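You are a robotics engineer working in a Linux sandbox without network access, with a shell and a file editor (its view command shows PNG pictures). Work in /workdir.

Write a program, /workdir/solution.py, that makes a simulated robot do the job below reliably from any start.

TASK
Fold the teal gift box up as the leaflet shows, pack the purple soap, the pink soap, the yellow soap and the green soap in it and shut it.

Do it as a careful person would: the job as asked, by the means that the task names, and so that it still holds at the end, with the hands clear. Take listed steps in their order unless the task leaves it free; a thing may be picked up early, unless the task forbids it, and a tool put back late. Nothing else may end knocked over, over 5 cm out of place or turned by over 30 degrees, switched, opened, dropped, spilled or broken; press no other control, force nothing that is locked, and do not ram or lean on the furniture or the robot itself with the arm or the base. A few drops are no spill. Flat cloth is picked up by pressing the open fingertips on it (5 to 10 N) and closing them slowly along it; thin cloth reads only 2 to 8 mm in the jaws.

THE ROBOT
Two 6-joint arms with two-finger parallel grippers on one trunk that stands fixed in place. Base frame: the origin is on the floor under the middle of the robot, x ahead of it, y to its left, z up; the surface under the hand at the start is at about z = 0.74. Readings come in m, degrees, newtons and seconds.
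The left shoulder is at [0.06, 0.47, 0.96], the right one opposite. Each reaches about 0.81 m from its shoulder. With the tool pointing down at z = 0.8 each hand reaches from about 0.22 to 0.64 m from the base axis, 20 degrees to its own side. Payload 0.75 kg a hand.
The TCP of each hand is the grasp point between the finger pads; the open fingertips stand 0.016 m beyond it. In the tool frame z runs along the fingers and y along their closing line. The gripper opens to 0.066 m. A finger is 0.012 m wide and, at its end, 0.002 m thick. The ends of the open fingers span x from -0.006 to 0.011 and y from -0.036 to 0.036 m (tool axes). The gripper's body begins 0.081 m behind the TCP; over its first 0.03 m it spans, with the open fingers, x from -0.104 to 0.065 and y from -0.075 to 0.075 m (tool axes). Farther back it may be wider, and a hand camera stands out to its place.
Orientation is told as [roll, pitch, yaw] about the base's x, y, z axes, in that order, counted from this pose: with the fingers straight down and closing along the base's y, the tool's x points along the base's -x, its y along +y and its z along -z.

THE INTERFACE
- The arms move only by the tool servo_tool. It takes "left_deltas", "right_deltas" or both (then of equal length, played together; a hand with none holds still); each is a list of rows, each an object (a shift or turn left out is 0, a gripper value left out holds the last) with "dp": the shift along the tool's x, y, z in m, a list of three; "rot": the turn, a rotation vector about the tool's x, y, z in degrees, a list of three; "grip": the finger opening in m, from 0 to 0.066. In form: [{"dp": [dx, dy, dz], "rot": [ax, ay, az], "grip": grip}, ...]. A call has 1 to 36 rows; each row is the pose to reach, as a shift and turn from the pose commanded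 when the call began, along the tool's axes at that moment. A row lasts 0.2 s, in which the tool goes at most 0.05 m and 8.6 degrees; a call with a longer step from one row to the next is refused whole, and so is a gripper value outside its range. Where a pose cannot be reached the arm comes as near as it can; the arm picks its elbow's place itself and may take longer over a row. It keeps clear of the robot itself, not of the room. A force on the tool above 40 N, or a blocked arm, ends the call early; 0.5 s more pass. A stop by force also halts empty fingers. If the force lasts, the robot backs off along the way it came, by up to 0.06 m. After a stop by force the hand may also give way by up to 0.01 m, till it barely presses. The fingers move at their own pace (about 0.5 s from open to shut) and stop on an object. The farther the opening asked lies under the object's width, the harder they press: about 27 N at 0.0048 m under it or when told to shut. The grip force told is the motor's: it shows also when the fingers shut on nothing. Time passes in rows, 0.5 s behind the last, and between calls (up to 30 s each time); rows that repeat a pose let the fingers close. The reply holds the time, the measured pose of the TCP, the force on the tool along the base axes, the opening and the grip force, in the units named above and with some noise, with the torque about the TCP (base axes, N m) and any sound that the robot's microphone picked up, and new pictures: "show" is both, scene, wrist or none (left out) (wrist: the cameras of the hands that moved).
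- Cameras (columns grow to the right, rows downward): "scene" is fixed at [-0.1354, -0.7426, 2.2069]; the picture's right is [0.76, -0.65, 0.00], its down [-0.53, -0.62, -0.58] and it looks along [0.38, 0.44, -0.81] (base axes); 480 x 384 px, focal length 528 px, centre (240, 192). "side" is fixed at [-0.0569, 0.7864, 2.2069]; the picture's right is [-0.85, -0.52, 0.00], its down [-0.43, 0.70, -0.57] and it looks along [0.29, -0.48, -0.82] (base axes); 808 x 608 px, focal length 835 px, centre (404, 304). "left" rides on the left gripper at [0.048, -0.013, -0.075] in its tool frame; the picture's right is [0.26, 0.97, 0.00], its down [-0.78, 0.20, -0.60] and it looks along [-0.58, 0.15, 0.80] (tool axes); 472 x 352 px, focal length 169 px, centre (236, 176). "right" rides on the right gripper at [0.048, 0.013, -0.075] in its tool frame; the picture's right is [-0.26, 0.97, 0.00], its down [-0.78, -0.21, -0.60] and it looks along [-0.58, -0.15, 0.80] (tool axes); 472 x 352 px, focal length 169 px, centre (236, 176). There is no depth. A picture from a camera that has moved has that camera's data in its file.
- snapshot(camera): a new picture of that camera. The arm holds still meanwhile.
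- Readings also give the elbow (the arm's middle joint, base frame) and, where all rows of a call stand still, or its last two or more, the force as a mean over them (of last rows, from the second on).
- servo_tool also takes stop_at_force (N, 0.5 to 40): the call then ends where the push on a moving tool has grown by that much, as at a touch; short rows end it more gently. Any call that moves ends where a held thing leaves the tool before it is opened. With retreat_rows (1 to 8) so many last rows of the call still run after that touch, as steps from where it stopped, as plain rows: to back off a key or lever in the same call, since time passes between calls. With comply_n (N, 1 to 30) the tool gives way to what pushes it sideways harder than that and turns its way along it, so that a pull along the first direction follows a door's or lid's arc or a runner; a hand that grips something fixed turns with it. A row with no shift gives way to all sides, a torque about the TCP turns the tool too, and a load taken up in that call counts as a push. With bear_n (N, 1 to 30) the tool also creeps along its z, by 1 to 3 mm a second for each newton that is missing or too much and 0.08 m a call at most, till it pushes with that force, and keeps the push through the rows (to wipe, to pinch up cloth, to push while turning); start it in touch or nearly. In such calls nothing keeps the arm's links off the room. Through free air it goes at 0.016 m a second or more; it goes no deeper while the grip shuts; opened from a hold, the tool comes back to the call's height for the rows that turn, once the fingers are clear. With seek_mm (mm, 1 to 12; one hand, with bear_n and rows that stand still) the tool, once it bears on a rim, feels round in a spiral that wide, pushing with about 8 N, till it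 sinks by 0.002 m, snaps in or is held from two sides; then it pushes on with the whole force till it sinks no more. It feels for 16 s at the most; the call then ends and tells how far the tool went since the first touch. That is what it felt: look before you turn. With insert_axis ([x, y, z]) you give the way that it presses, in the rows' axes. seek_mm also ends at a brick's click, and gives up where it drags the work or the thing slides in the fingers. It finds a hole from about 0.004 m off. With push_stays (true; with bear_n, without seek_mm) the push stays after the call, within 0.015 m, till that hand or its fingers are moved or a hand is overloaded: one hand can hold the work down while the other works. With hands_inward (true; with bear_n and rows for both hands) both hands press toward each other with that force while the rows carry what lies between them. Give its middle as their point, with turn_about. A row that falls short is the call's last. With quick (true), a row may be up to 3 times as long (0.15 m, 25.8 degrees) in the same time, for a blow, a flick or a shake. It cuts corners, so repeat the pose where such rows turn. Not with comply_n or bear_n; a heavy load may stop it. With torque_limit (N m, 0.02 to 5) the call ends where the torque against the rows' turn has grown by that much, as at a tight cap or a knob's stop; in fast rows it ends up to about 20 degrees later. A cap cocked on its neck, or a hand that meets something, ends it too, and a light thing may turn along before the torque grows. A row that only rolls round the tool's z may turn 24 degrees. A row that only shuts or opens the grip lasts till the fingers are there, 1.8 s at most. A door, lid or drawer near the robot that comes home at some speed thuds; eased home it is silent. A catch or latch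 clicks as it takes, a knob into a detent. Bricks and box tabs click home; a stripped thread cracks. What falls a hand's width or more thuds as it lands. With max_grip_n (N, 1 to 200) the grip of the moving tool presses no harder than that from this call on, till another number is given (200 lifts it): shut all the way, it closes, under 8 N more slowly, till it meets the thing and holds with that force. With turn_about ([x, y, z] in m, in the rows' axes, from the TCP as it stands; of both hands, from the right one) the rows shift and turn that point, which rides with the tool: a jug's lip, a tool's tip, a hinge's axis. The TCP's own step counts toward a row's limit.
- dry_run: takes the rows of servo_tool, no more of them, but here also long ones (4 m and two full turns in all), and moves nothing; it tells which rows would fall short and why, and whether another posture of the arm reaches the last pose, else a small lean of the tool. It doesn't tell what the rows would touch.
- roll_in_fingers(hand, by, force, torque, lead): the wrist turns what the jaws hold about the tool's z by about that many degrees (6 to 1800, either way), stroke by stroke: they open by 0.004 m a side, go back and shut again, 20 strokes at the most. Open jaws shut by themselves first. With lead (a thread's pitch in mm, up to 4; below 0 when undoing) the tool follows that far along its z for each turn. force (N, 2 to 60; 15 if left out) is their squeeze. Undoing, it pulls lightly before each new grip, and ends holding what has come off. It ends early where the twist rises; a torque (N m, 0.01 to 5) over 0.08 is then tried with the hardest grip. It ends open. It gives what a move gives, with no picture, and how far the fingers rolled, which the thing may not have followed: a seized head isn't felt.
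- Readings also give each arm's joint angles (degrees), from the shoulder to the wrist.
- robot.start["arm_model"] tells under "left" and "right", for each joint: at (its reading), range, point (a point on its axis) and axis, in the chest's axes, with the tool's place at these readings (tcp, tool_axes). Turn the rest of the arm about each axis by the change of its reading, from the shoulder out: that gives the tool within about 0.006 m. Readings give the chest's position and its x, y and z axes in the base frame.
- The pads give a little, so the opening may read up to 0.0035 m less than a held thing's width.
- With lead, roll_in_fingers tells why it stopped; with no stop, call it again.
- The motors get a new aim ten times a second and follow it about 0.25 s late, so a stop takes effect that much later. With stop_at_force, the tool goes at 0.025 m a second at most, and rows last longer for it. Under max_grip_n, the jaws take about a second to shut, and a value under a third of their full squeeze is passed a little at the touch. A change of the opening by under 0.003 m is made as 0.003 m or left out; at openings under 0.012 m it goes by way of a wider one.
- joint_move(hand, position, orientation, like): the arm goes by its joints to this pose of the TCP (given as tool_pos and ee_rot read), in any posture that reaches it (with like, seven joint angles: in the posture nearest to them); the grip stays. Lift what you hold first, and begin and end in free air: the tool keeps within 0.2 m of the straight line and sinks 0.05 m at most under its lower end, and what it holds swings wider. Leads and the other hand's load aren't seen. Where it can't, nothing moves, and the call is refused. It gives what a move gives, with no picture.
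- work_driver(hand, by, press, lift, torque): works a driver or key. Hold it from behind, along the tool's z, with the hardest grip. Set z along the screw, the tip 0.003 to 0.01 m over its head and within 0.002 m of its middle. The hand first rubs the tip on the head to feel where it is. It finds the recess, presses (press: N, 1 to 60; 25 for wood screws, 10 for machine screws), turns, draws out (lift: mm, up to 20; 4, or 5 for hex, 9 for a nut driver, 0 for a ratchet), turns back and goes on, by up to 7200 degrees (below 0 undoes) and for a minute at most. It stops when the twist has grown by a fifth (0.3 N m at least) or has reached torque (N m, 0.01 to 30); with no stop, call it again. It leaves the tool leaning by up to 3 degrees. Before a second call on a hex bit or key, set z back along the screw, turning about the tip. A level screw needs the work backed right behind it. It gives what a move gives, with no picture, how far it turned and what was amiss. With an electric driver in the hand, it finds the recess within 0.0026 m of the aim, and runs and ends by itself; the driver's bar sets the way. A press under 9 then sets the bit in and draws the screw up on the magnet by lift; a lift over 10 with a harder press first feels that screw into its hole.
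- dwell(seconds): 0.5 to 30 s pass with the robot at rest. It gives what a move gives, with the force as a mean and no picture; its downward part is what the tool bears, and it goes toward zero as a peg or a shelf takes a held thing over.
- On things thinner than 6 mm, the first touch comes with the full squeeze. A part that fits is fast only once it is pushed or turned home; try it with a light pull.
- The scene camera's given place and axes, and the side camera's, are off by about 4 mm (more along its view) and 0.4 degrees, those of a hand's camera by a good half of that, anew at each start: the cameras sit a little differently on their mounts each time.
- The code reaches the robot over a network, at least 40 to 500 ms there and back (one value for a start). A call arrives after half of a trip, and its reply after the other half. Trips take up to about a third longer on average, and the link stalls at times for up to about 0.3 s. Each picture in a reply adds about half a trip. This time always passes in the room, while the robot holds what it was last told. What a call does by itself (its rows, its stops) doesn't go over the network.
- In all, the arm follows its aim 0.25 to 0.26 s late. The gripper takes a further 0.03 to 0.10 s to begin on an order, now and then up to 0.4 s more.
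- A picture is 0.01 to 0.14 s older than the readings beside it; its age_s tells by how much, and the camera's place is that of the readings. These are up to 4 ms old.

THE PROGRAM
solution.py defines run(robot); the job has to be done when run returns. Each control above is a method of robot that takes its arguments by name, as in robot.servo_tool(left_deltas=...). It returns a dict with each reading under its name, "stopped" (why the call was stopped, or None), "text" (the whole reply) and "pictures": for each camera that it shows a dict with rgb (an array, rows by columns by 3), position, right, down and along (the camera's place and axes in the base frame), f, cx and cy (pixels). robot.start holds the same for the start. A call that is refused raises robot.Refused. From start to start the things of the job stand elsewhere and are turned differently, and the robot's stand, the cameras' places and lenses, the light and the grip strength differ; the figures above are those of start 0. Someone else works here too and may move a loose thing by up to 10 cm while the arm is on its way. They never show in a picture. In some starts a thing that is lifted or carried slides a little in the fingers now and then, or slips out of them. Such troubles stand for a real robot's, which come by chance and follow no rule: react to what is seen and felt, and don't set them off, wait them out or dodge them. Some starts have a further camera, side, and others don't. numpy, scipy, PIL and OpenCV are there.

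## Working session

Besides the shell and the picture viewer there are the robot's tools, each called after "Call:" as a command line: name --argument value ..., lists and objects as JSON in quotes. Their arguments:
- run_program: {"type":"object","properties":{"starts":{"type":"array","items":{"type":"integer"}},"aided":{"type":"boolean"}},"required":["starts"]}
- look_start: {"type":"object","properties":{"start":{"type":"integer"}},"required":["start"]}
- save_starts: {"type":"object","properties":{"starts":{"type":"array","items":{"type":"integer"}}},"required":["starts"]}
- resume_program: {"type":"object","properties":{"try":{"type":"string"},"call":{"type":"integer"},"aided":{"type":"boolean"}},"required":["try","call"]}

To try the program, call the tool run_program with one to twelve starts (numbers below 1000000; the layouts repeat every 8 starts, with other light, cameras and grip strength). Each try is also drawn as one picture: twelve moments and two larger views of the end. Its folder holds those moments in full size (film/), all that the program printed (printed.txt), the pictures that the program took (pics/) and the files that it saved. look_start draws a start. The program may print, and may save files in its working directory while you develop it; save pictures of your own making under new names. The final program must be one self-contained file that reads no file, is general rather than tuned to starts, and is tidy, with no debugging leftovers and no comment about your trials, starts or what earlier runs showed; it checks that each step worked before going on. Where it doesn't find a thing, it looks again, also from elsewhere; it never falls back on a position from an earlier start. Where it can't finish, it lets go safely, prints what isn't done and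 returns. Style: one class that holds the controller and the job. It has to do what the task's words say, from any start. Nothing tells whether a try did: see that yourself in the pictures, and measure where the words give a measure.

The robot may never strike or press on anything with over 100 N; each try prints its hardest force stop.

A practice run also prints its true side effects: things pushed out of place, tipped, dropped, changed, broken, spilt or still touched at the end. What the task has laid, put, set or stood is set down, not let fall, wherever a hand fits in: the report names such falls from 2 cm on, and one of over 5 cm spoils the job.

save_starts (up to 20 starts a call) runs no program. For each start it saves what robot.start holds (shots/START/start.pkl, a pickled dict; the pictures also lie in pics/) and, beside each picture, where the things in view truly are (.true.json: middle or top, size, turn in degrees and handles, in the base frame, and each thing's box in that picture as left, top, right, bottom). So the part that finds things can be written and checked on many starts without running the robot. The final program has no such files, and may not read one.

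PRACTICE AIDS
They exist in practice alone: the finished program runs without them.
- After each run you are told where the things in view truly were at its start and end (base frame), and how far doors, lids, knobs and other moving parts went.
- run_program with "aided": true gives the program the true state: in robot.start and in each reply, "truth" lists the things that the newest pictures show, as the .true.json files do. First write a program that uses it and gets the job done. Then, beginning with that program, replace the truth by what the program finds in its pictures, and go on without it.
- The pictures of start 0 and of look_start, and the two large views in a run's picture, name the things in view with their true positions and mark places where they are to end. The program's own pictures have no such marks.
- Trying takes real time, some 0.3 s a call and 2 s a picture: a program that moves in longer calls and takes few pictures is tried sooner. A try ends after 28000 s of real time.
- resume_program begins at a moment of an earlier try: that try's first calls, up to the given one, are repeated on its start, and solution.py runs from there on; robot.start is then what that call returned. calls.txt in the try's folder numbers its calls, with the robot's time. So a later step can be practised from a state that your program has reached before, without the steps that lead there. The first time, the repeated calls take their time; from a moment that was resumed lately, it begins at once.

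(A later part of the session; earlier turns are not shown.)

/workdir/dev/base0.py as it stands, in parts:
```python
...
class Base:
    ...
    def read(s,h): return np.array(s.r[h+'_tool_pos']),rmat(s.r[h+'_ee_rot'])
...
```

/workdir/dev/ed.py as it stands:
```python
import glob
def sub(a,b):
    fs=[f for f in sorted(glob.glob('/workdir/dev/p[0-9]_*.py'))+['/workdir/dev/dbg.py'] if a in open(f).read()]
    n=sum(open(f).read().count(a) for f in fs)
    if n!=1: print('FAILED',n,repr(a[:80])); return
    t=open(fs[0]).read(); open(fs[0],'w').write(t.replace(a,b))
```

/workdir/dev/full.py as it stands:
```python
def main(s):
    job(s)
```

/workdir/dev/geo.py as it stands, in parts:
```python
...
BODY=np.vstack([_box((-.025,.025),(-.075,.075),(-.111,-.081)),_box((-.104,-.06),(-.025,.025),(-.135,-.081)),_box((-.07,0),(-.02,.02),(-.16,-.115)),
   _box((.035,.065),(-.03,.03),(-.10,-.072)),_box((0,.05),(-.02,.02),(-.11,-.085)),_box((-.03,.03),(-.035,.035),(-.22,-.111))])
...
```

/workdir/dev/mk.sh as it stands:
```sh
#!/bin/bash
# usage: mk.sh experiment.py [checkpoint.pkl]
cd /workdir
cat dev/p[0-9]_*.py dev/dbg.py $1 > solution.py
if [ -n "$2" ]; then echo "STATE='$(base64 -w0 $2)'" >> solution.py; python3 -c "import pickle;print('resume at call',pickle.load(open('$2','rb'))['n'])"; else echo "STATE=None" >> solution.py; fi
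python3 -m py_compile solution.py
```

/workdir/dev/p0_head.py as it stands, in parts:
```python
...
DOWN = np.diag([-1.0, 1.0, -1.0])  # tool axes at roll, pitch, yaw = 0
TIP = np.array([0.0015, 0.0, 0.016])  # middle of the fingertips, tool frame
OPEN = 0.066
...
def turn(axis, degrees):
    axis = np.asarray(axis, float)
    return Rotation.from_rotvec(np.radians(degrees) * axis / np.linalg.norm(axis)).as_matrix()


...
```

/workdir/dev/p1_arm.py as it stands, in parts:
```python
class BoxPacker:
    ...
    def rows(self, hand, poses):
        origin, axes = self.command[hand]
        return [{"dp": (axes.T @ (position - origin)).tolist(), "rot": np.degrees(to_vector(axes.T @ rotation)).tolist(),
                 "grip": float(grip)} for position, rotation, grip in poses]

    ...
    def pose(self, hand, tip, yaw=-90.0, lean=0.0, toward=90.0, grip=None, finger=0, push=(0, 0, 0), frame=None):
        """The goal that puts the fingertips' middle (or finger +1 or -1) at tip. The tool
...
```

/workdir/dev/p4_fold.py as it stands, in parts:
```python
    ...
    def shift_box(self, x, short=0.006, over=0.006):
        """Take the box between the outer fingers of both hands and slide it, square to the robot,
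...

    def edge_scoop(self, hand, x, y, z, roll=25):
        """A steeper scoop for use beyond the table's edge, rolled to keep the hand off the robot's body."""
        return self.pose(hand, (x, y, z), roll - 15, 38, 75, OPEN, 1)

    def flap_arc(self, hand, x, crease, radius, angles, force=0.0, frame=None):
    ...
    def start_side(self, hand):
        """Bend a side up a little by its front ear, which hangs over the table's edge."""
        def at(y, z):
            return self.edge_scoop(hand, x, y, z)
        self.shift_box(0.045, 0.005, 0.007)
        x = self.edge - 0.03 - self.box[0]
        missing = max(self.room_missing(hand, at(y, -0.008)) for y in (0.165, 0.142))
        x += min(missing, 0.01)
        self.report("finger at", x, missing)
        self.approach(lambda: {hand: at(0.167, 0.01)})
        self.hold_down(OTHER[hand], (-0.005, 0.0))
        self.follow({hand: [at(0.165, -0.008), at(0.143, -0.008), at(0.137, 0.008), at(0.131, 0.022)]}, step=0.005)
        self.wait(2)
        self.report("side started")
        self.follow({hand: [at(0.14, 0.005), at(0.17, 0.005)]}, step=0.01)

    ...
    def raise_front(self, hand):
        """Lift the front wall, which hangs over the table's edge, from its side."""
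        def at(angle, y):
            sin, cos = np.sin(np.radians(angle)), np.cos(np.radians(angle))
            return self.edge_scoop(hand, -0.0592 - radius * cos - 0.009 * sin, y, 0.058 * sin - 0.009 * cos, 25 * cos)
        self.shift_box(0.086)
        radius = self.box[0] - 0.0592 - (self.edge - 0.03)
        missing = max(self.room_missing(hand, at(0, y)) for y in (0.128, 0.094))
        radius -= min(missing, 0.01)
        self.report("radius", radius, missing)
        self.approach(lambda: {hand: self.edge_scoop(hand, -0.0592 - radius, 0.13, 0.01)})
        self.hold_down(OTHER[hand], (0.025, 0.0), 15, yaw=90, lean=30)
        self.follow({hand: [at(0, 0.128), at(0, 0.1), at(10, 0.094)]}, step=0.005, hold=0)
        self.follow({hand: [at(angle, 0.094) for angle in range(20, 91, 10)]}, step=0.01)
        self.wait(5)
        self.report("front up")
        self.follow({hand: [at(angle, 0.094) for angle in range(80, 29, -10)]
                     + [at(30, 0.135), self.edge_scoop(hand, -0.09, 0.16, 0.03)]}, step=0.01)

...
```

Call:
run_program --starts '[0,1,2,5,6,7]' --aided true

```text
start 0: the program ran to its end; ended at 253 s after 115 calls; force stops 0; side effects: none; picture: runs/065_start0/film.png
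truly, at the start (base frame, m): teal gift box middle [0.388, -0.002, 0.741], turned -101.0 degrees; purple soap middle [0.404, 0.27, 0.749], turned -46.0 degrees; teal gift box inside top [0.389, -0.002, 0.743], turned -101.0 degrees; pink soap middle [0.604, 0.185, 0.749], turned -60.0 degrees; yellow soap middle [0.395, -0.284, 0.749], turned -68.0 degrees; green soap middle [0.506, -0.23, 0.749], turned -107.0 degrees; teal gift box right back ear middle [0.441, -0.146, 0.741], turned to 0.0 degrees (shut 90.0, open 0.0); teal gift box right side middle [0.363, -0.131, 0.741], turned to 0.0 degrees (shut 90.0, open 0.0); teal gift box right lid wing middle [0.519, -0.151, 0.741], turned to 0.0 degrees (shut 90.0, open 0.0); teal gift box right front ear middle [0.283, -0.116, 0.741], turned to 0.0 degrees (shut 90.0, open 0.0); teal gift box back wall middle [0.466, -0.017, 0.741], turned to -0.0 degrees (shut 90.0, open 0.0); teal gift box left front ear middle [0.333, 0.143, 0.741], turned to 0.0 degrees (shut 90.0, open 0.0); teal gift box left side middle [0.413, 0.128, 0.741], turned to 0.0 degrees (shut 90.0, open 0.0); teal gift box lid middle [0.539, -0.031, 0.741], turned to -0.0 degrees (shut 90.0, open 0.0); teal gift box front wall middle [0.309, 0.013, 0.741], turned to -0.0 degrees (shut 90.0, open 0.0); teal gift box wall top middle [0.286, 0.018, 0.741], turned to -0.0 degrees (shut 90.0, open 0.0)
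truly, at the end (base frame, m): teal gift box middle [0.296, 0.002, 0.742], turned -90.0 degrees; purple soap middle [0.404, 0.27, 0.749], turned -46.0 degrees; teal gift box inside top [0.298, 0.002, 0.743], turned -90.0 degrees; pink soap middle [0.553, 0.246, 0.749], turned -90.0 degrees; yellow soap middle [0.395, -0.284, 0.749], turned -68.0 degrees; green soap middle [0.514, -0.248, 0.749], turned -90.0 degrees; teal gift box left back ear middle [0.375, 0.134, 0.742], turned to 0.0 degrees (shut 90.0, open 0.0); teal gift box right back ear middle [0.375, -0.13, 0.742], turned to 0.0 degrees (shut 90.0, open 0.0); teal gift box left lid wing middle [0.453, 0.124, 0.742], turned to 0.0 degrees (shut 90.0, open 0.0); teal gift box right lid wing middle [0.453, -0.12, 0.742], turned to 0.0 degrees (shut 90.0, open 0.0); teal gift box left side middle [0.296, 0.134, 0.742], turned to 0.9 degrees (shut 90.0, open 0.0); teal gift box right side middle [0.296, -0.13, 0.742], turned to 0.1 degrees (shut 90.0, open 0.0); teal gift box left front ear middle [0.219, 0.134, 0.756], turned to 33.5 degrees (shut 90.0, open 0.0); teal gift box back wall middle [0.376, 0.002, 0.742], turned to -0.0 degrees (shut 90.0, open 0.0); teal gift box right front ear middle [0.214, -0.13, 0.742], turned to 0.0 degrees (shut 90.0, open 0.0); teal gift box lid middle [0.45, 0.002, 0.742], turned to 0.0 degrees (shut 90.0, open 0.0)
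truly, parts that move: teal gift box right back ear turns from 90 (shut) to 0 (open) degrees: 0 at the start, 0 to 0 on the way, 0 at the end; teal gift box right side turns from 90 (shut) to 0 (open) degrees: 0 at the start, 0 to 0.1 on the way, 0.1 at the end; teal gift box right lid wing turns from 90 (shut) to 0 (open) degrees: 0 at the start, 0 to 0 on the way, 0 at the end; teal gift box right front ear turns from 90 (shut) to 0 (open) degrees: 0 at the start, 0 to 0 on the way, 0 at the end; teal gift box back wall turns from 90 (shut) to 0 (open) degrees: -0 at the start, -0.1 to -0 on the way, -0 at the end; teal gift box left front ear turns from 90 (shut) to 0 (open) degrees: 0 at the start, 0 to 62.1 on the way, 33.5 at the end; teal gift box left side turns from 90 (shut) to 0 (open) degrees: 0 at the start, 0 to 14.2 on the way, 0.9 at the end; teal gift box lid turns from 90 (shut) to 0 (open) degrees: -0 at the start, -0 to -0 on the way, 0 at the end
Trouble the left side and the left front ear does not stay folded
SUMMARY done 1 calls 115 back=-0 front=-0 inner=-0 lbe=0 lfe=34 ls=1 lw=0 lid=0 rbe=0 rfe=0 rs=0 rw=0 top=-0 tuck=0

start 1: the program ran to its end; ended at 304 s after 126 calls; force stops 0; side effects: none; picture: runs/065_start1/film.png
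truly, at the start (base frame, m): teal gift box middle [0.38, 0.002, 0.741], turned -94.0 degrees; purple soap middle [0.305, 0.281, 0.749], turned -85.0 degrees; teal gift box inside top [0.382, 0.001, 0.743], turned -94.0 degrees; pink soap middle [0.574, 0.206, 0.749], turned -94.0 degrees; yellow soap middle [0.306, -0.218, 0.749], turned -99.0 degrees; green soap middle [0.549, -0.213, 0.749], turned -49.0 degrees; teal gift box right side middle [0.371, -0.13, 0.741], turned to 0.0 degrees (shut 90.0, open 0.0); teal gift box right front ear middle [0.29, -0.124, 0.741], turned to 0.0 degrees (shut 90.0, open 0.0); teal gift box right back ear middle [0.45, -0.136, 0.741], turned to 0.0 degrees (shut 90.0, open 0.0); teal gift box front wall middle [0.301, 0.007, 0.741], turned to -0.0 degrees (shut 90.0, open 0.0); teal gift box wall top middle [0.277, 0.009, 0.741], turned to -0.0 degrees (shut 90.0, open 0.0); teal gift box inner wall middle [0.254, 0.011, 0.741], turned to -0.0 degrees (shut 90.0, open 0.0); teal gift box back wall middle [0.46, -0.004, 0.741], turned to -0.0 degrees (shut 90.0, open 0.0); teal gift box right lid wing middle [0.528, -0.131, 0.741], turned to 0.0 degrees (shut 90.0, open 0.0); teal gift box left front ear middle [0.309, 0.139, 0.741], turned to 0.0 degrees (shut 90.0, open 0.0); teal gift box left side middle [0.39, 0.133, 0.741], turned to 0.0 degrees (shut 90.0, open 0.0)
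truly, at the end (base frame, m): teal gift box middle [0.297, 0.001, 0.742], turned -92.0 degrees; purple soap middle [0.305, 0.281, 0.749], turned -85.0 degrees; teal gift box inside top [0.299, 0.001, 0.743], turned -92.0 degrees; pink soap middle [0.562, 0.242, 0.749], turned -90.0 degrees; yellow soap middle [0.313, -0.251, 0.749], turned -92.0 degrees; green soap middle [0.549, -0.256, 0.749], turned -91.0 degrees; teal gift box left back ear middle [0.38, 0.13, 0.742], turned to 0.0 degrees (shut 90.0, open 0.0); teal gift box right back ear middle [0.372, -0.133, 0.742], turned to 0.0 degrees (shut 90.0, open 0.0); teal gift box left lid wing middle [0.457, 0.118, 0.742], turned to 0.0 degrees (shut 90.0, open 0.0); teal gift box right lid wing middle [0.45, -0.126, 0.742], turned to 0.0 degrees (shut 90.0, open 0.0); teal gift box left side middle [0.301, 0.133, 0.742], turned to 1.1 degrees (shut 90.0, open 0.0); teal gift box right side middle [0.293, -0.131, 0.742], turned to 0.1 degrees (shut 90.0, open 0.0); teal gift box left front ear middle [0.224, 0.135, 0.756], turned to 33.4 degrees (shut 90.0, open 0.0); teal gift box back wall middle [0.377, -0.001, 0.742], turned to -0.0 degrees (shut 90.0, open 0.0); teal gift box right front ear middle [0.212, -0.129, 0.742], turned to 0.0 degrees (shut 90.0, open 0.0); teal gift box lid middle [0.451, -0.004, 0.742], turned to 0.0 degrees (shut 90.0, open 0.0)
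truly, parts that move: teal gift box right side turns from 90 (shut) to 0 (open) degrees: 0 at the start, 0 to 0.1 on the way, 0.1 at the end; teal gift box right front ear turns from 90 (shut) to 0 (open) degrees: 0 at the start, 0 to 0 on the way, 0 at the end; teal gift box right back ear turns from 90 (shut) to 0 (open) degrees: 0 at the start, 0 to 0 on the way, 0 at the end; teal gift box front wall turns from 90 (shut) to 0 (open) degrees: -0 at the start, -0 to -0 on the way, -0 at the end; teal gift box wall top turns from 90 (shut) to 0 (open) degrees: -0 at the start, -0 to -0 on the way, -0 at the end; teal gift box inner wall turns from 90 (shut) to 0 (open) degrees: -0 at the start, -0 to -0 on the way, -0 at the end; teal gift box back wall turns from 90 (shut) to 0 (open) degrees: -0 at the start, -0 to -0 on the way, -0 at the end; teal gift box right lid wing turns from 90 (shut) to 0 (open) degrees: 0 at the start, 0 to 0 on the way, 0 at the end
Trouble the left side and the left front ear does not stay folded
SUMMARY done 1 calls 126 back=-0 front=-0 inner=-0 lbe=0 lfe=33 ls=1 lw=0 lid=0 rbe=0 rfe=0 rs=0 rw=0 top=-0 tuck=0

start 2: the program ran to its end; ended at 246 s after 115 calls; force stops 0; side effects: none; picture: runs/065_start2/film.png
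truly, at the start (base frame, m): teal gift box middle [0.395, 0.04, 0.741], turned -89.0 degrees; purple soap middle [0.426, 0.257, 0.749], turned -124.0 degrees; teal gift box inside top [0.397, 0.04, 0.743], turned -89.0 degrees; pink soap middle [0.587, 0.273, 0.749], turned -65.0 degrees; yellow soap middle [0.304, -0.189, 0.749], turned -130.0 degrees; green soap middle [0.476, -0.22, 0.749], turned -68.0 degrees; teal gift box left side middle [0.392, 0.172, 0.741], turned to 0.0 degrees (shut 90.0, open 0.0); teal gift box left front ear middle [0.311, 0.17, 0.741], turned to 0.0 degrees (shut 90.0, open 0.0); teal gift box left back ear middle [0.471, 0.173, 0.741], turned to 0.0 degrees (shut 90.0, open 0.0); teal gift box right front ear middle [0.317, -0.094, 0.741], turned to 0.0 degrees (shut 90.0, open 0.0); teal gift box right side middle [0.399, -0.093, 0.741], turned to 0.0 degrees (shut 90.0, open 0.0); teal gift box front wall middle [0.316, 0.038, 0.741], turned to -0.0 degrees (shut 90.0, open 0.0); teal gift box wall top middle [0.292, 0.037, 0.741], turned to -0.0 degrees (shut 90.0, open 0.0); teal gift box left lid wing middle [0.549, 0.165, 0.741], turned to 0.0 degrees (shut 90.0, open 0.0); teal gift box inner wall middle [0.268, 0.037, 0.741], turned to -0.0 degrees (shut 90.0, open 0.0); teal gift box back wall middle [0.475, 0.041, 0.741], turned to -0.0 degrees (shut 90.0, open 0.0)
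truly, at the end (base frame, m): teal gift box middle [0.3, 0.007, 0.742], turned -92.0 degrees; purple soap middle [0.426, 0.257, 0.749], turned -124.0 degrees; teal gift box inside top [0.302, 0.007, 0.743], turned -92.0 degrees; pink soap middle [0.587, 0.273, 0.749], turned -65.0 degrees; yellow soap middle [0.312, -0.249, 0.749], turned -90.0 degrees; green soap middle [0.475, -0.248, 0.749], turned -90.0 degrees; teal gift box left back ear middle [0.383, 0.136, 0.742], turned to 0.0 degrees (shut 90.0, open 0.0); teal gift box right back ear middle [0.376, -0.127, 0.742], turned to 0.0 degrees (shut 90.0, open 0.0); teal gift box left side middle [0.304, 0.139, 0.742], turned to 0.9 degrees (shut 90.0, open 0.0); teal gift box right lid wing middle [0.454, -0.119, 0.742], turned to 0.0 degrees (shut 90.0, open 0.0); teal gift box right side middle [0.297, -0.125, 0.742], turned to 0.1 degrees (shut 90.0, open 0.0); teal gift box left lid wing middle [0.46, 0.124, 0.742], turned to 0.0 degrees (shut 90.0, open 0.0); teal gift box left front ear middle [0.226, 0.141, 0.755], turned to 31.7 degrees (shut 90.0, open 0.0); teal gift box back wall middle [0.38, 0.005, 0.742], turned to -0.0 degrees (shut 90.0, open 0.0); teal gift box right front ear middle [0.216, -0.123, 0.742], turned to 0.0 degrees (shut 90.0, open 0.0); teal gift box lid middle [0.455, 0.003, 0.742], turned to 0.0 degrees (shut 90.0, open 0.0)
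truly, parts that move: teal gift box left side turns from 90 (shut) to 0 (open) degrees: 0 at the start, 0 to 13.3 on the way, 0.9 at the end; teal gift box left front ear turns from 90 (shut) to 0 (open) degrees: 0 at the start, 0 to 58.6 on the way, 31.7 at the end; teal gift box left back ear turns from 90 (shut) to 0 (open) degrees: 0 at the start, 0 to 0 on the way, 0 at the end; teal gift box right front ear turns from 90 (shut) to 0 (open) degrees: 0 at the start, 0 to 0 on the way, 0 at the end; teal gift box right side turns from 90 (shut) to 0 (open) degrees: 0 at the start, 0 to 0.1 on the way, 0.1 at the end; teal gift box front wall turns from 90 (shut) to 0 (open) degrees: -0 at the start, -0.1 to -0 on the way, -0.1 at the end; teal gift box wall top turns from 90 (shut) to 0 (open) degrees: -0 at the start, -0 to -0 on the way, -0 at the end; teal gift box left lid wing turns from 90 (shut) to 0 (open) degrees: 0 at the start, 0 to 0 on the way, 0 at the end
Trouble the left side and the left front ear does not stay folded
SUMMARY done 1 calls 115 back=-0 front=-0 inner=-0 lbe=0 lfe=32 ls=1 lw=0 lid=0 rbe=0 rfe=0 rs=0 rw=0 top=-0

start 5: the program ran to its end; ended at 278 s after 115 calls; force stops 0; side effects: none; picture: runs/065_start5/film.png
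truly, at the start (base frame, m): teal gift box middle [0.403, 0.03, 0.741], turned -87.0 degrees; purple soap middle [0.4, 0.305, 0.749], turned -98.0 degrees; teal gift box inside top [0.404, 0.03, 0.743], turned -87.0 degrees; pink soap middle [0.583, 0.272, 0.749], turned -66.0 degrees; yellow soap middle [0.308, -0.215, 0.749], turned -73.0 degrees; green soap middle [0.587, -0.198, 0.749], turned -85.0 degrees; teal gift box right front ear middle [0.329, -0.106, 0.741], turned to 0.0 degrees (shut 90.0, open 0.0); teal gift box right side middle [0.41, -0.102, 0.741], turned to 0.0 degrees (shut 90.0, open 0.0); teal gift box left side middle [0.395, 0.162, 0.741], turned to 0.0 degrees (shut 90.0, open 0.0); teal gift box left front ear middle [0.314, 0.157, 0.741], turned to 0.0 degrees (shut 90.0, open 0.0); teal gift box front wall middle [0.323, 0.025, 0.741], turned to -0.0 degrees (shut 90.0, open 0.0); teal gift box wall top middle [0.299, 0.024, 0.741], turned to -0.0 degrees (shut 90.0, open 0.0); teal gift box left back ear middle [0.474, 0.166, 0.741], turned to 0.0 degrees (shut 90.0, open 0.0); teal gift box right back ear middle [0.489, -0.097, 0.741], turned to 0.0 degrees (shut 90.0, open 0.0); teal gift box inner wall middle [0.276, 0.023, 0.741], turned to -0.0 degrees (shut 90.0, open 0.0); teal gift box back wall middle [0.482, 0.034, 0.741], turned to -0.0 degrees (shut 90.0, open 0.0)
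truly, at the end (base frame, m): teal gift box middle [0.299, 0.01, 0.742], turned -90.0 degrees; purple soap middle [0.4, 0.305, 0.749], turned -98.0 degrees; teal gift box inside top [0.301, 0.01, 0.743], turned -90.0 degrees; pink soap middle [0.583, 0.272, 0.749], turned -66.0 degrees; yellow soap middle [0.318, -0.244, 0.749], turned -90.0 degrees; green soap middle [0.558, -0.242, 0.749], turned -90.0 degrees; teal gift box left back ear middle [0.379, 0.141, 0.742], turned to 0.0 degrees (shut 90.0, open 0.0); teal gift box right back ear middle [0.378, -0.122, 0.742], turned to 0.0 degrees (shut 90.0, open 0.0); teal gift box left side middle [0.3, 0.142, 0.742], turned to 1.0 degrees (shut 90.0, open 0.0); teal gift box left lid wing middle [0.457, 0.131, 0.742], turned to 0.0 degrees (shut 90.0, open 0.0); teal gift box right lid wing middle [0.455, -0.113, 0.742], turned to 0.0 degrees (shut 90.0, open 0.0); teal gift box right side middle [0.299, -0.122, 0.742], turned to 0.0 degrees (shut 90.0, open 0.0); teal gift box left front ear middle [0.223, 0.142, 0.756], turned to 33.8 degrees (shut 90.0, open 0.0); teal gift box back wall middle [0.379, 0.009, 0.742], turned to -0.0 degrees (shut 90.0, open 0.0); teal gift box right front ear middle [0.217, -0.122, 0.742], turned to 0.0 degrees (shut 90.0, open 0.0); teal gift box lid middle [0.454, 0.009, 0.741], turned to 0.0 degrees (shut 90.0, open 0.0)
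truly, parts that move: teal gift box right front ear turns from 90 (shut) to 0 (open) degrees: 0 at the start, 0 to 0 on the way, 0 at the end; teal gift box right side turns from 90 (shut) to 0 (open) degrees: 0 at the start, 0 to 0.1 on the way, 0 at the end; teal gift box left side turns from 90 (shut) to 0 (open) degrees: 0 at the start, 0 to 13.4 on the way, 1 at the end; teal gift box left front ear turns from 90 (shut) to 0 (open) degrees: 0 at the start, 0 to 62 on the way, 33.8 at the end; teal gift box front wall turns from 90 (shut) to 0 (open) degrees: -0 at the start, -0 to -0 on the way, -0 at the end; teal gift box wall top turns from 90 (shut) to 0 (open) degrees: -0 at the start, -0 to -0 on the way, -0 at the end; teal gift box left back ear turns from 90 (shut) to 0 (open) degrees: 0 at the start, 0 to 0 on the way, 0 at the end; teal gift box right back ear turns from 90 (shut) to 0 (open) degrees: 0 at the start, 0 to 0 on the way, 0 at the end
Trouble the left side and the left front ear does not stay folded
SUMMARY done 1 calls 115 back=-0 front=-0 inner=-0 lbe=0 lfe=34 ls=1 lw=0 lid=0 rbe=0 rfe=0 rs=0 rw=0 top=-0 tuck=0

start 6: the program ran to its end; ended at 205 s after 87 calls; force stops 0; side effects: none; picture: runs/065_start6/film.png
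truly, at the start (base frame, m): teal gift box middle [0.401, 0.014, 0.741], turned -93.0 degrees; purple soap middle [0.382, 0.235, 0.749], turned -72.0 degrees; teal gift box inside top [0.403, 0.014, 0.743], turned -93.0 degrees; pink soap middle [0.556, 0.276, 0.749], turned -66.0 degrees; yellow soap middle [0.467, -0.233, 0.749], turned -88.0 degrees; green soap middle [0.616, -0.274, 0.749], turned -95.0 degrees; teal gift box left side middle [0.409, 0.146, 0.741], turned to 0.0 degrees (shut 90.0, open 0.0); teal gift box left front ear middle [0.327, 0.15, 0.741], turned to 0.0 degrees (shut 90.0, open 0.0); teal gift box left back ear middle [0.487, 0.141, 0.741], turned to 0.0 degrees (shut 90.0, open 0.0); teal gift box front wall middle [0.322, 0.018, 0.741], turned to -0.0 degrees (shut 90.0, open 0.0); teal gift box wall top middle [0.298, 0.019, 0.741], turned to -0.0 degrees (shut 90.0, open 0.0); teal gift box back wall middle [0.481, 0.009, 0.741], turned to -0.0 degrees (shut 90.0, open 0.0); teal gift box inner wall middle [0.274, 0.021, 0.741], turned to -0.0 degrees (shut 90.0, open 0.0); teal gift box left lid wing middle [0.564, 0.127, 0.741], turned to 0.0 degrees (shut 90.0, open 0.0); teal gift box right front ear middle [0.313, -0.114, 0.741], turned to 0.0 degrees (shut 90.0, open 0.0); teal gift box right side middle [0.394, -0.118, 0.741], turned to 0.0 degrees (shut 90.0, open 0.0)
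truly, at the end (base frame, m): teal gift box middle [0.302, 0.011, 0.742], turned -89.0 degrees; purple soap middle [0.382, 0.235, 0.749], turned -72.0 degrees; teal gift box inside top [0.303, 0.011, 0.743], turned -89.0 degrees; pink soap middle [0.556, 0.276, 0.749], turned -66.0 degrees; yellow soap middle [0.467, -0.233, 0.749], turned -88.0 degrees; green soap middle [0.616, -0.274, 0.749], turned -95.0 degrees; teal gift box left back ear middle [0.378, 0.144, 0.742], turned to 0.0 degrees (shut 90.0, open 0.0); teal gift box right back ear middle [0.383, -0.119, 0.742], turned to 0.0 degrees (shut 90.0, open 0.0); teal gift box left lid wing middle [0.456, 0.136, 0.742], turned to 0.0 degrees (shut 90.0, open 0.0); teal gift box left side middle [0.299, 0.143, 0.742], turned to 1.4 degrees (shut 90.0, open 0.0); teal gift box right lid wing middle [0.461, -0.108, 0.742], turned to 0.0 degrees (shut 90.0, open 0.0); teal gift box right side middle [0.304, -0.121, 0.742], turned to 0.0 degrees (shut 90.0, open 0.0); teal gift box left front ear middle [0.221, 0.141, 0.756], turned to 31.8 degrees (shut 90.0, open 0.0); teal gift box back wall middle [0.381, 0.012, 0.742], turned to -0.0 degrees (shut 90.0, open 0.0); teal gift box right front ear middle [0.223, -0.123, 0.742], turned to 0.0 degrees (shut 90.0, open 0.0); teal gift box lid middle [0.456, 0.014, 0.741], turned to 0.0 degrees (shut 90.0, open 0.0)
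truly, parts that move: teal gift box left side turns from 90 (shut) to 0 (open) degrees: 0 at the start, -0.1 to 14.3 on the way, 1.4 at the end; teal gift box left front ear turns from 90 (shut) to 0 (open) degrees: 0 at the start, 0 to 59.3 on the way, 31.8 at the end; teal gift box left back ear turns from 90 (shut) to 0 (open) degrees: 0 at the start, 0 to 0 on the way, 0 at the end; teal gift box front wall turns from 90 (shut) to 0 (open) degrees: -0 at the start, -0 to -0 on the way, -0 at the end; teal gift box wall top turns from 90 (shut) to 0 (open) degrees: -0 at the start, -0 to -0 on the way, -0 at the end; teal gift box back wall turns from 90 (shut) to 0 (open) degrees: -0 at the start, -0.1 to -0 on the way, -0 at the end; teal gift box inner wall turns from 90 (shut) to 0 (open) degrees: -0 at the start, -0 to -0 on the way, -0 at the end; teal gift box left lid wing turns from 90 (shut) to 0 (open) degrees: 0 at the start, 0 to 0 on the way, 0 at the end
survey: the robot refused a move: 0.06609411764705883 is not a number from 0 to 0.066
Trouble the left side and the left front ear does not stay folded
SUMMARY done 1 calls 86 back=-0 front=-0 inner=-0 lbe=0 lfe=32 ls=1 lw=0 lid=0 rbe=0 rfe=0 rs=0 rw=0 top=-0

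start 7: the program ran to its end; ended at 229 s after 105 calls; force stops 0; side effects: none; picture: runs/065_start7/film.png
truly, at the start (base frame, m): teal gift box middle [0.402, -0.002, 0.741], turned -84.0 degrees; purple soap middle [0.443, 0.202, 0.749], turned -75.0 degrees; teal gift box inside top [0.404, -0.002, 0.743], turned -84.0 degrees; pink soap middle [0.613, 0.293, 0.749], turned -123.0 degrees; yellow soap middle [0.379, -0.273, 0.749], turned -95.0 degrees; green soap middle [0.563, -0.224, 0.749], turned -65.0 degrees; teal gift box right front ear middle [0.335, -0.142, 0.741], turned to 0.0 degrees (shut 90.0, open 0.0); teal gift box right side middle [0.416, -0.133, 0.741], turned to 0.0 degrees (shut 90.0, open 0.0); teal gift box left side middle [0.388, 0.13, 0.741], turned to 0.0 degrees (shut 90.0, open 0.0); teal gift box front wall middle [0.323, -0.01, 0.741], turned to -0.0 degrees (shut 90.0, open 0.0); teal gift box wall top middle [0.299, -0.013, 0.741], turned to -0.0 degrees (shut 90.0, open 0.0); teal gift box inner wall middle [0.276, -0.015, 0.741], turned to -0.0 degrees (shut 90.0, open 0.0); teal gift box left front ear middle [0.307, 0.121, 0.741], turned to 0.0 degrees (shut 90.0, open 0.0); teal gift box left back ear middle [0.467, 0.137, 0.741], turned to 0.0 degrees (shut 90.0, open 0.0); teal gift box right back ear middle [0.494, -0.125, 0.741], turned to 0.0 degrees (shut 90.0, open 0.0); teal gift box back wall middle [0.481, 0.006, 0.741], turned to -0.0 degrees (shut 90.0, open 0.0)
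truly, at the end (base frame, m): teal gift box middle [0.298, 0.008, 0.742], turned -90.0 degrees; purple soap middle [0.453, 0.252, 0.749], turned -90.0 degrees; teal gift box inside top [0.3, 0.008, 0.743], turned -90.0 degrees; pink soap middle [0.613, 0.293, 0.749], turned -123.0 degrees; yellow soap middle [0.379, -0.273, 0.749], turned -95.0 degrees; green soap middle [0.557, -0.246, 0.749], turned -91.0 degrees; teal gift box left back ear middle [0.376, 0.14, 0.742], turned to 0.0 degrees (shut 90.0, open 0.0); teal gift box right back ear middle [0.378, -0.123, 0.742], turned to 0.0 degrees (shut 90.0, open 0.0); teal gift box left lid wing middle [0.454, 0.131, 0.742], turned to 0.0 degrees (shut 90.0, open 0.0); teal gift box left side middle [0.297, 0.14, 0.742], turned to 1.0 degrees (shut 90.0, open 0.0); teal gift box right lid wing middle [0.455, -0.113, 0.742], turned to 0.0 degrees (shut 90.0, open 0.0); teal gift box right side middle [0.299, -0.124, 0.742], turned to 0.1 degrees (shut 90.0, open 0.0); teal gift box left front ear middle [0.22, 0.139, 0.756], turned to 33.7 degrees (shut 90.0, open 0.0); teal gift box back wall middle [0.378, 0.009, 0.742], turned to -0.0 degrees (shut 90.0, open 0.0); teal gift box right front ear middle [0.217, -0.124, 0.742], turned to 0.0 degrees (shut 90.0, open 0.0); teal gift box lid middle [0.452, 0.009, 0.742], turned to 0.0 degrees (shut 90.0, open 0.0)
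truly, parts that move: teal gift box right front ear turns from 90 (shut) to 0 (open) degrees: 0 at the start, 0 to 0 on the way, 0 at the end; teal gift box right side turns from 90 (shut) to 0 (open) degrees: 0 at the start, -0.1 to 0.1 on the way, 0.1 at the end; teal gift box left side turns from 90 (shut) to 0 (open) degrees: 0 at the start, -0.1 to 14 on the way, 1 at the end; teal gift box front wall turns from 90 (shut) to 0 (open) degrees: -0 at the start, -0 to -0 on the way, 0 at the end; teal gift box wall top turns from 90 (shut) to 0 (open) degrees: -0 at the start, -0 to -0 on the way, -0 at the end; teal gift box inner wall turns from 90 (shut) to 0 (open) degrees: -0 at the start, -0 to -0 on the way, -0 at the end; teal gift box left front ear turns from 90 (shut) to 0 (open) degrees: 0 at the start, 0 to 62.8 on the way, 33.7 at the end; teal gift box left back ear turns from 90 (shut) to 0 (open) degrees: 0 at the start, 0 to 0 on the way, 0 at the end
Trouble the left side and the left front ear does not stay folded
SUMMARY done 1 calls 105 back=-0 front=0 inner=-0 lbe=0 lfe=34 ls=1 lw=0 lid=0 rbe=0 rfe=0 rs=0 rw=0 top=-0 tuck=0
```

```bash
cd /workdir && cat > /tmp/a.py <<'E'
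import sys; a=sys.argv; sys.argv=['x']; __name__='lg'; exec(open('/workdir/dev/sec.py').read())
P=builtins.print
pts=[]
for z in np.arange(.016,-.054,-.0005):
    t=.016-z
    for x in np.linspace(-.004-t*.29,.007+t*.2,9):
        for y in (t*.11,.002+t*.36): pts.append((x,y,z))
pts=np.array(pts)-TIP
for toward,roll,lean in((55,0,45),(75,25,38),(62,15,35),(58,15,35),(55,20,35),(50,20,35),(55,15,38),(50,25,35),(60,10,35),(60,0,35)):
    R=turn(turn(Z,toward)@Y,lean)@turn(Z,toward-90+roll)@DOWN; Q=pts@R.T*1000
    need=[Q[Q[:,2]<d,0].max() for d in(8,11)]
    c=[]
    for h in(3,6,10,15):
        S=Q[np.abs(Q[:,2]-h)<.4]; c.append(S[S[:,1].argmin()][:2].round())
    B=(BODY-TIP)@R.T*1000; B=B-R[:,1]*33
    P(toward,roll,lean,'need',np.round(need),'contact',*c,'body xmin',B[:,0].min().round())
E
python3 /tmp/a.py; grep -n "finger at\|side started\|ins:fold" runs/065_start0/out.txt | head -4 | cut -c1-200
```

```text
55 0 45 need [21. 27.] contact [ 8. -1.] [11.  1.] [15.  4.] [21.  8.] body xmin -42.0
75 25 38 need [12. 14.] contact [-5.  1.] [-6.  3.] [-6.  7.] [-6. 11.] body xmin -46.0
62 15 35 need [16. 19.] contact [8. 1.] [10.  3.] [14.  6.] [18. 10.] body xmin -46.0
58 15 35 need [17. 20.] contact [8. 1.] [10.  2.] [14.  5.] [18.  9.] body xmin -45.0
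55 20 35 need [17. 21.] contact [9. 1.] [11.  3.] [15.  6.] [19.  9.] body xmin -40.0
50 20 35 need [18. 22.] contact [9. 0.] [12.  2.] [15.  4.] [20.  7.] body xmin -39.0
55 15 38 need [19. 23.] contact [9. 0.] [11.  3.] [15.  5.] [20.  9.] body xmin -41.0
50 25 35 need [18. 22.] contact [9. 1.] [12.  3.] [15.  5.] [20.  9.] body xmin -35.0
60 10 35 need [16. 19.] contact [8. 0.] [10.  2.] [13.  5.] [17.  8.] body xmin -49.0
60 0 35 need [16. 19.] contact [ 7. -1.] [9. 0.] [12.  3.] [16.  6.] body xmin -56.0
18:51 finger at -0.07571384546811519 0.0
20:59 side started | lfe=60 ls=14 | ([0.298, 0.002, 0.741], 0.0, 0) | err L [ 3  5 -2] R [0 1 4] Ft -1.5 0.1
21:63 ins:fold a0.99 n407 mv [3 4 0] err [-2.5  0.4 -0.3] ls=4~1(1.4) lfe=-4~4(30.8)
24:65 finger at -0.07880459356891176 0.0
```

```bash
cd /workdir/dev && python3 - <<'E'
from ed import sub
sub('''    def edge_scoop(self, hand, x, y, z, roll=25):
        """A steeper scoop for use beyond the table's edge, rolled to keep the hand off the robot's body."""
        return self.pose(hand, (x, y, z), roll - 15, 38, 75, OPEN, 1)
''','''    def edge_scoop(self, hand, x, y, z, eased=0.0):
        """A scoop that fits between the table's edge and the robot's body; fully eased it is a plain one."""
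        return self.pose(hand, (x, y, z), -15 + 12 * eased, 35 + 10 * eased, 60 + 27 * eased, OPEN, 1)
''')
sub("0.058 * sin - 0.009 * cos, 25 * cos)","0.058 * sin - 0.009 * cos, angle / 90)")
sub("""        self.shift_box(0.045, 0.005, 0.007)
        x = self.edge - 0.03 - self.box[0]""","""        self.shift_box(0.043, 0.005, 0.006)
        x = self.edge - 0.031 - self.box[0]""")
sub("(self.edge - 0.03)","(self.edge - 0.031)")
sub('"grip": float(grip)}','"grip": float(np.clip(grip, 0, OPEN))}')
E
cd ..; printf "def main(s):\n    job(s,0,3)\n" > dev/part.py; dev/mk.sh dev/part.py
```

```text
(no output)
```

Call:
run_program --starts '[0]' --aided true

```text
start 0: the program ran to its end; ended at 395 s after 162 calls; force stops 0; side effects: none; picture: runs/066_start0/film.png
truly, at the start (base frame, m): teal gift box middle [0.388, -0.002, 0.741], turned -101.0 degrees; purple soap middle [0.404, 0.27, 0.749], turned -46.0 degrees; teal gift box inside top [0.389, -0.002, 0.743], turned -101.0 degrees; pink soap middle [0.604, 0.185, 0.749], turned -60.0 degrees; yellow soap middle [0.395, -0.284, 0.749], turned -68.0 degrees; green soap middle [0.506, -0.23, 0.749], turned -107.0 degrees; teal gift box right back ear middle [0.441, -0.146, 0.741], turned to 0.0 degrees (shut 90.0, open 0.0); teal gift box right side middle [0.363, -0.131, 0.741], turned to 0.0 degrees (shut 90.0, open 0.0); teal gift box right lid wing middle [0.519, -0.151, 0.741], turned to 0.0 degrees (shut 90.0, open 0.0); teal gift box right front ear middle [0.283, -0.116, 0.741], turned to 0.0 degrees (shut 90.0, open 0.0); teal gift box back wall middle [0.466, -0.017, 0.741], turned to -0.0 degrees (shut 90.0, open 0.0); teal gift box left front ear middle [0.333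, 0.143, 0.741], turned to 0.0 degrees (shut 90.0, open 0.0); teal gift box left side middle [0.413, 0.128, 0.741], turned to 0.0 degrees (shut 90.0, open 0.0); teal gift box lid middle [0.539, -0.031, 0.741], turned to -0.0 degrees (shut 90.0, open 0.0); teal gift box front wall middle [0.309, 0.013, 0.741], turned to -0.0 degrees (shut 90.0, open 0.0); teal gift box wall top middle [0.286, 0.018, 0.741], turned to -0.0 degrees (shut 90.0, open 0.0)
truly, at the end (base frame, m): teal gift box middle [0.336, 0.005, 0.742], turned -91.0 degrees; purple soap middle [0.404, 0.27, 0.749], turned -46.0 degrees; teal gift box inside top [0.338, 0.005, 0.743], turned -91.0 degrees; pink soap middle [0.553, 0.249, 0.749], turned -90.0 degrees; yellow soap middle [0.395, -0.284, 0.749], turned -68.0 degrees; green soap middle [0.515, -0.25, 0.749], turned -91.0 degrees; teal gift box left back ear middle [0.395, 0.096, 0.766], turned to 85.0 degrees (shut 90.0, open 0.0); teal gift box left side middle [0.338, 0.12, 0.762], turned to 78.2 degrees (shut 90.0, open 0.0); teal gift box right back ear middle [0.392, -0.09, 0.767], turned to 85.3 degrees (shut 90.0, open 0.0); teal gift box right side middle [0.334, -0.112, 0.762], turned to 75.7 degrees (shut 90.0, open 0.0); teal gift box left front ear middle [0.279, 0.096, 0.767], turned to 84.3 degrees (shut 90.0, open 0.0); teal gift box right front ear middle [0.275, -0.086, 0.768], turned to 82.5 degrees (shut 90.0, open 0.0); teal gift box left lid wing middle [0.495, 0.124, 0.742], turned to 0.4 degrees (shut 90.0, open 0.0); teal gift box right lid wing middle [0.49, -0.12, 0.742], turned to 0.5 degrees (shut 90.0, open 0.0); teal gift box back wall middle [0.416, 0.003, 0.742], turned to -0.0 degrees (shut 90.0, open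 0.0); teal gift box front wall middle [0.261, 0.006, 0.755], turned to 39.5 degrees (shut 90.0, open 0.0)
truly, parts that move: teal gift box right back ear turns from 90 (shut) to 0 (open) degrees: 0 at the start, 0 to 144.2 on the way, 85.3 at the end; teal gift box right side turns from 90 (shut) to 0 (open) degrees: 0 at the start, -0.1 to 129.4 on the way, 75.7 at the end; teal gift box right lid wing turns from 90 (shut) to 0 (open) degrees: 0 at the start, 0 to 0.5 on the way, 0.5 at the end; teal gift box right front ear turns from 90 (shut) to 0 (open) degrees: 0 at the start, 0 to 139.5 on the way, 82.5 at the end; teal gift box back wall turns from 90 (shut) to 0 (open) degrees: -0 at the start, -0.1 to 0.3 on the way, -0 at the end; teal gift box left front ear turns from 90 (shut) to 0 (open) degrees: 0 at the start, -0.5 to 142.3 on the way, 84.3 at the end; teal gift box left side turns from 90 (shut) to 0 (open) degrees: 0 at the start, -0.1 to 132.7 on the way, 78.2 at the end; teal gift box lid turns from 90 (shut) to 0 (open) degrees: -0 at the start, -0.1 to 0.1 on the way, 0 at the end
SUMMARY done 4 calls 162 back=-0 front=40 inner=1 lbe=85 lfe=84 ls=78 lw=0 lid=0 rbe=85 rfe=82 rs=76 rw=0 top=0 tuck=0
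```

```bash
cd /workdir; grep -v "steer\|app:" runs/066_start0/out.txt | cut -c1-170 | tail -42
```

```text
5 rough [  0.38   0.     0.74 -10.  ]
11 fit 2456 [  0.3829  -0.0013   0.7418 -10.8574]
11 agree 0.9357429718875502
11 edge 0.24249934037477835
tdelta [-0.0051  0.0005  0.0018 -0.0268] true edge 0.2476305746705141
14 purple 0.54 [ 0.3985  0.261   0.7418 45.    ] err [  0 -10   1]
14 pink 0.51 [ 0.5995  0.1845  0.7418 35.    ] err [ 1 -1  5]
14 yellow 0.57 [ 0.3905 -0.281   0.7418 18.    ] err [ 1  2 -4]
14 green 0.57 [  0.4995  -0.2255   0.7418 -16.5   ] err [-1  4  0]
16 pink 0.71 [ 0.603   0.184   0.7418 30.    ] err [ 4 -2  0]
27 green 0.63 [  0.504   -0.229    0.7418 -15.75  ] err [3 0 1]
39 ins:prepare a0.98 n459 mv [-1  0  0] err [-0.9 -0.1  0. ] 
== ck 1 call 39 t 88.5
49 ins:shift_box a0.98 n354 mv [ 2 -2 -1] err [-0.6 -0.9  0.2] 
  > 50 every row is in reach
  > 51 every row is in reach
51 finger at -0.07649043193504379 0.0
59 side started | lfe=27 ls=35 | ([0.295, 0.001, 0.741], -1.0, 0) | err L [ 2  6 -3] R [0 0 1] Ft -1.7 -0.1
63 ins:fold a0.98 n382 mv [0 4 0] err [-2.1  1.  -0.3] ls=18~1(16.1) lfe=-0~7(11.3)
  > 64 right hand would fall short: row 3 (row 3: the arm would meet the robot's body; short by 0.008 m and 0.0 degrees; no clear posture reaches the last pose from he
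  > 65 right hand would fall short: row 3 (row 3: the arm would meet the robot's body; short by 0.008 m and 0.0 degrees; no clear posture reaches the last pose from he
65 finger at -0.06847000471195158 0.008
73 side started | lfe=11 ls=16 rfe=8 rs=44 | ([0.296, 0.001, 0.741], -1.0, 0) | err L [2 1 1] R [ 2 -5 -4] Ft -0.4 -1.1
77 ins:fold a0.99 n395 mv [-1 -1  0] err [-2.5 -0.3 -0.3] rs=22~1(21.4) rfe=8~6(1.3)
89 side over | lfe=3 ls=133 | ([0.298, 0.003, 0.741], -1.0, 0) | err L [ 0  0 -1] R [2 1 3] Ft -2.1 -0.1
93 ins:fold a0.99 n418 mv [-1  2  0] err [-3.8 -0.4 -0.3] ls=69~6(78.5)
105 side over | rs=129 | ([0.299, 0.002, 0.741], -1.0, 0) | err L [1 0 2] R [ 1  1 -1] Ft -0.3 -1.8
109 ins:fold a0.98 n458 mv [ 0 -1  0] err [-3.  -0.5  0.1] rs=74~4(76.3)
== ck 2 call 109 t 252.5
119 ins:shift_box a0.97 n499 mv [-2  1 -1] err [-0.7 -0.8 -0. ] 
127 ear over | front=0 lfe=142 ls=88 rbe=144 rs=86 | ([0.335, 0.001, 0.744], 1.0, 1) | err L [ 0 -2  0] R [5 2 4] Ft 0.4 -0.5
132 ins:fold a0.98 n499 mv [-2  0 -1] err [-0.8 -0.9  0.1] lfe=85~10(84.3) rbe=85~1(85.3)
140 ear over | lbe=144 lfe=84 rbe=85 rfe=140 rs=89 | ([0.338, 0.002, 0.744], -2.0, 1) | err L [7 0 4] R [-2  3 -1] Ft -0.8 0.9
145 ins:fold a0.98 n514 mv [-2  2  0] err [-0.4 -0.6 -0.1] lbe=84~1(85.1) rfe=85~10(82.6)
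== ck 3 call 145 t 344.8
  > 146 every row is in reach
  > 147 every row is in reach
147 radius 0.05773548666622652 0.0
157 front up | front=84 lbe=85 lfe=88 ls=78 rfe=88 rs=76 top=2 | ([0.335, 0.003, 0.741], -1.0, 0) | err L [-2  4 -6] R [1 1 2] Ft 0.1 -0.1
162 ins:fold a0.97 n505 mv [ 0  4 -1] err [-1.1 -0.5 -0.1] front=43~1(39.5)
== ck 4 call 162 t 394.0
SUMMARY done 4 calls 162 back=-0 front=40 inner=1 lbe=85 lfe=84 ls=78 lw=0 lid=0 rbe=85 rfe=82 rs=76 rw=0 top=0 tuck=0
```

```bash
cd /workdir/dev && python3 - <<'E'
from ed import sub
sub("x = self.edge - 0.031 - self.box[0]","x = self.edge - 0.028 - self.box[0]")
sub("x += min(missing, 0.01)","x += min(missing, 0.008)")
E
cd .. && dev/mk.sh dev/full.py
```

```text
(no output)
```

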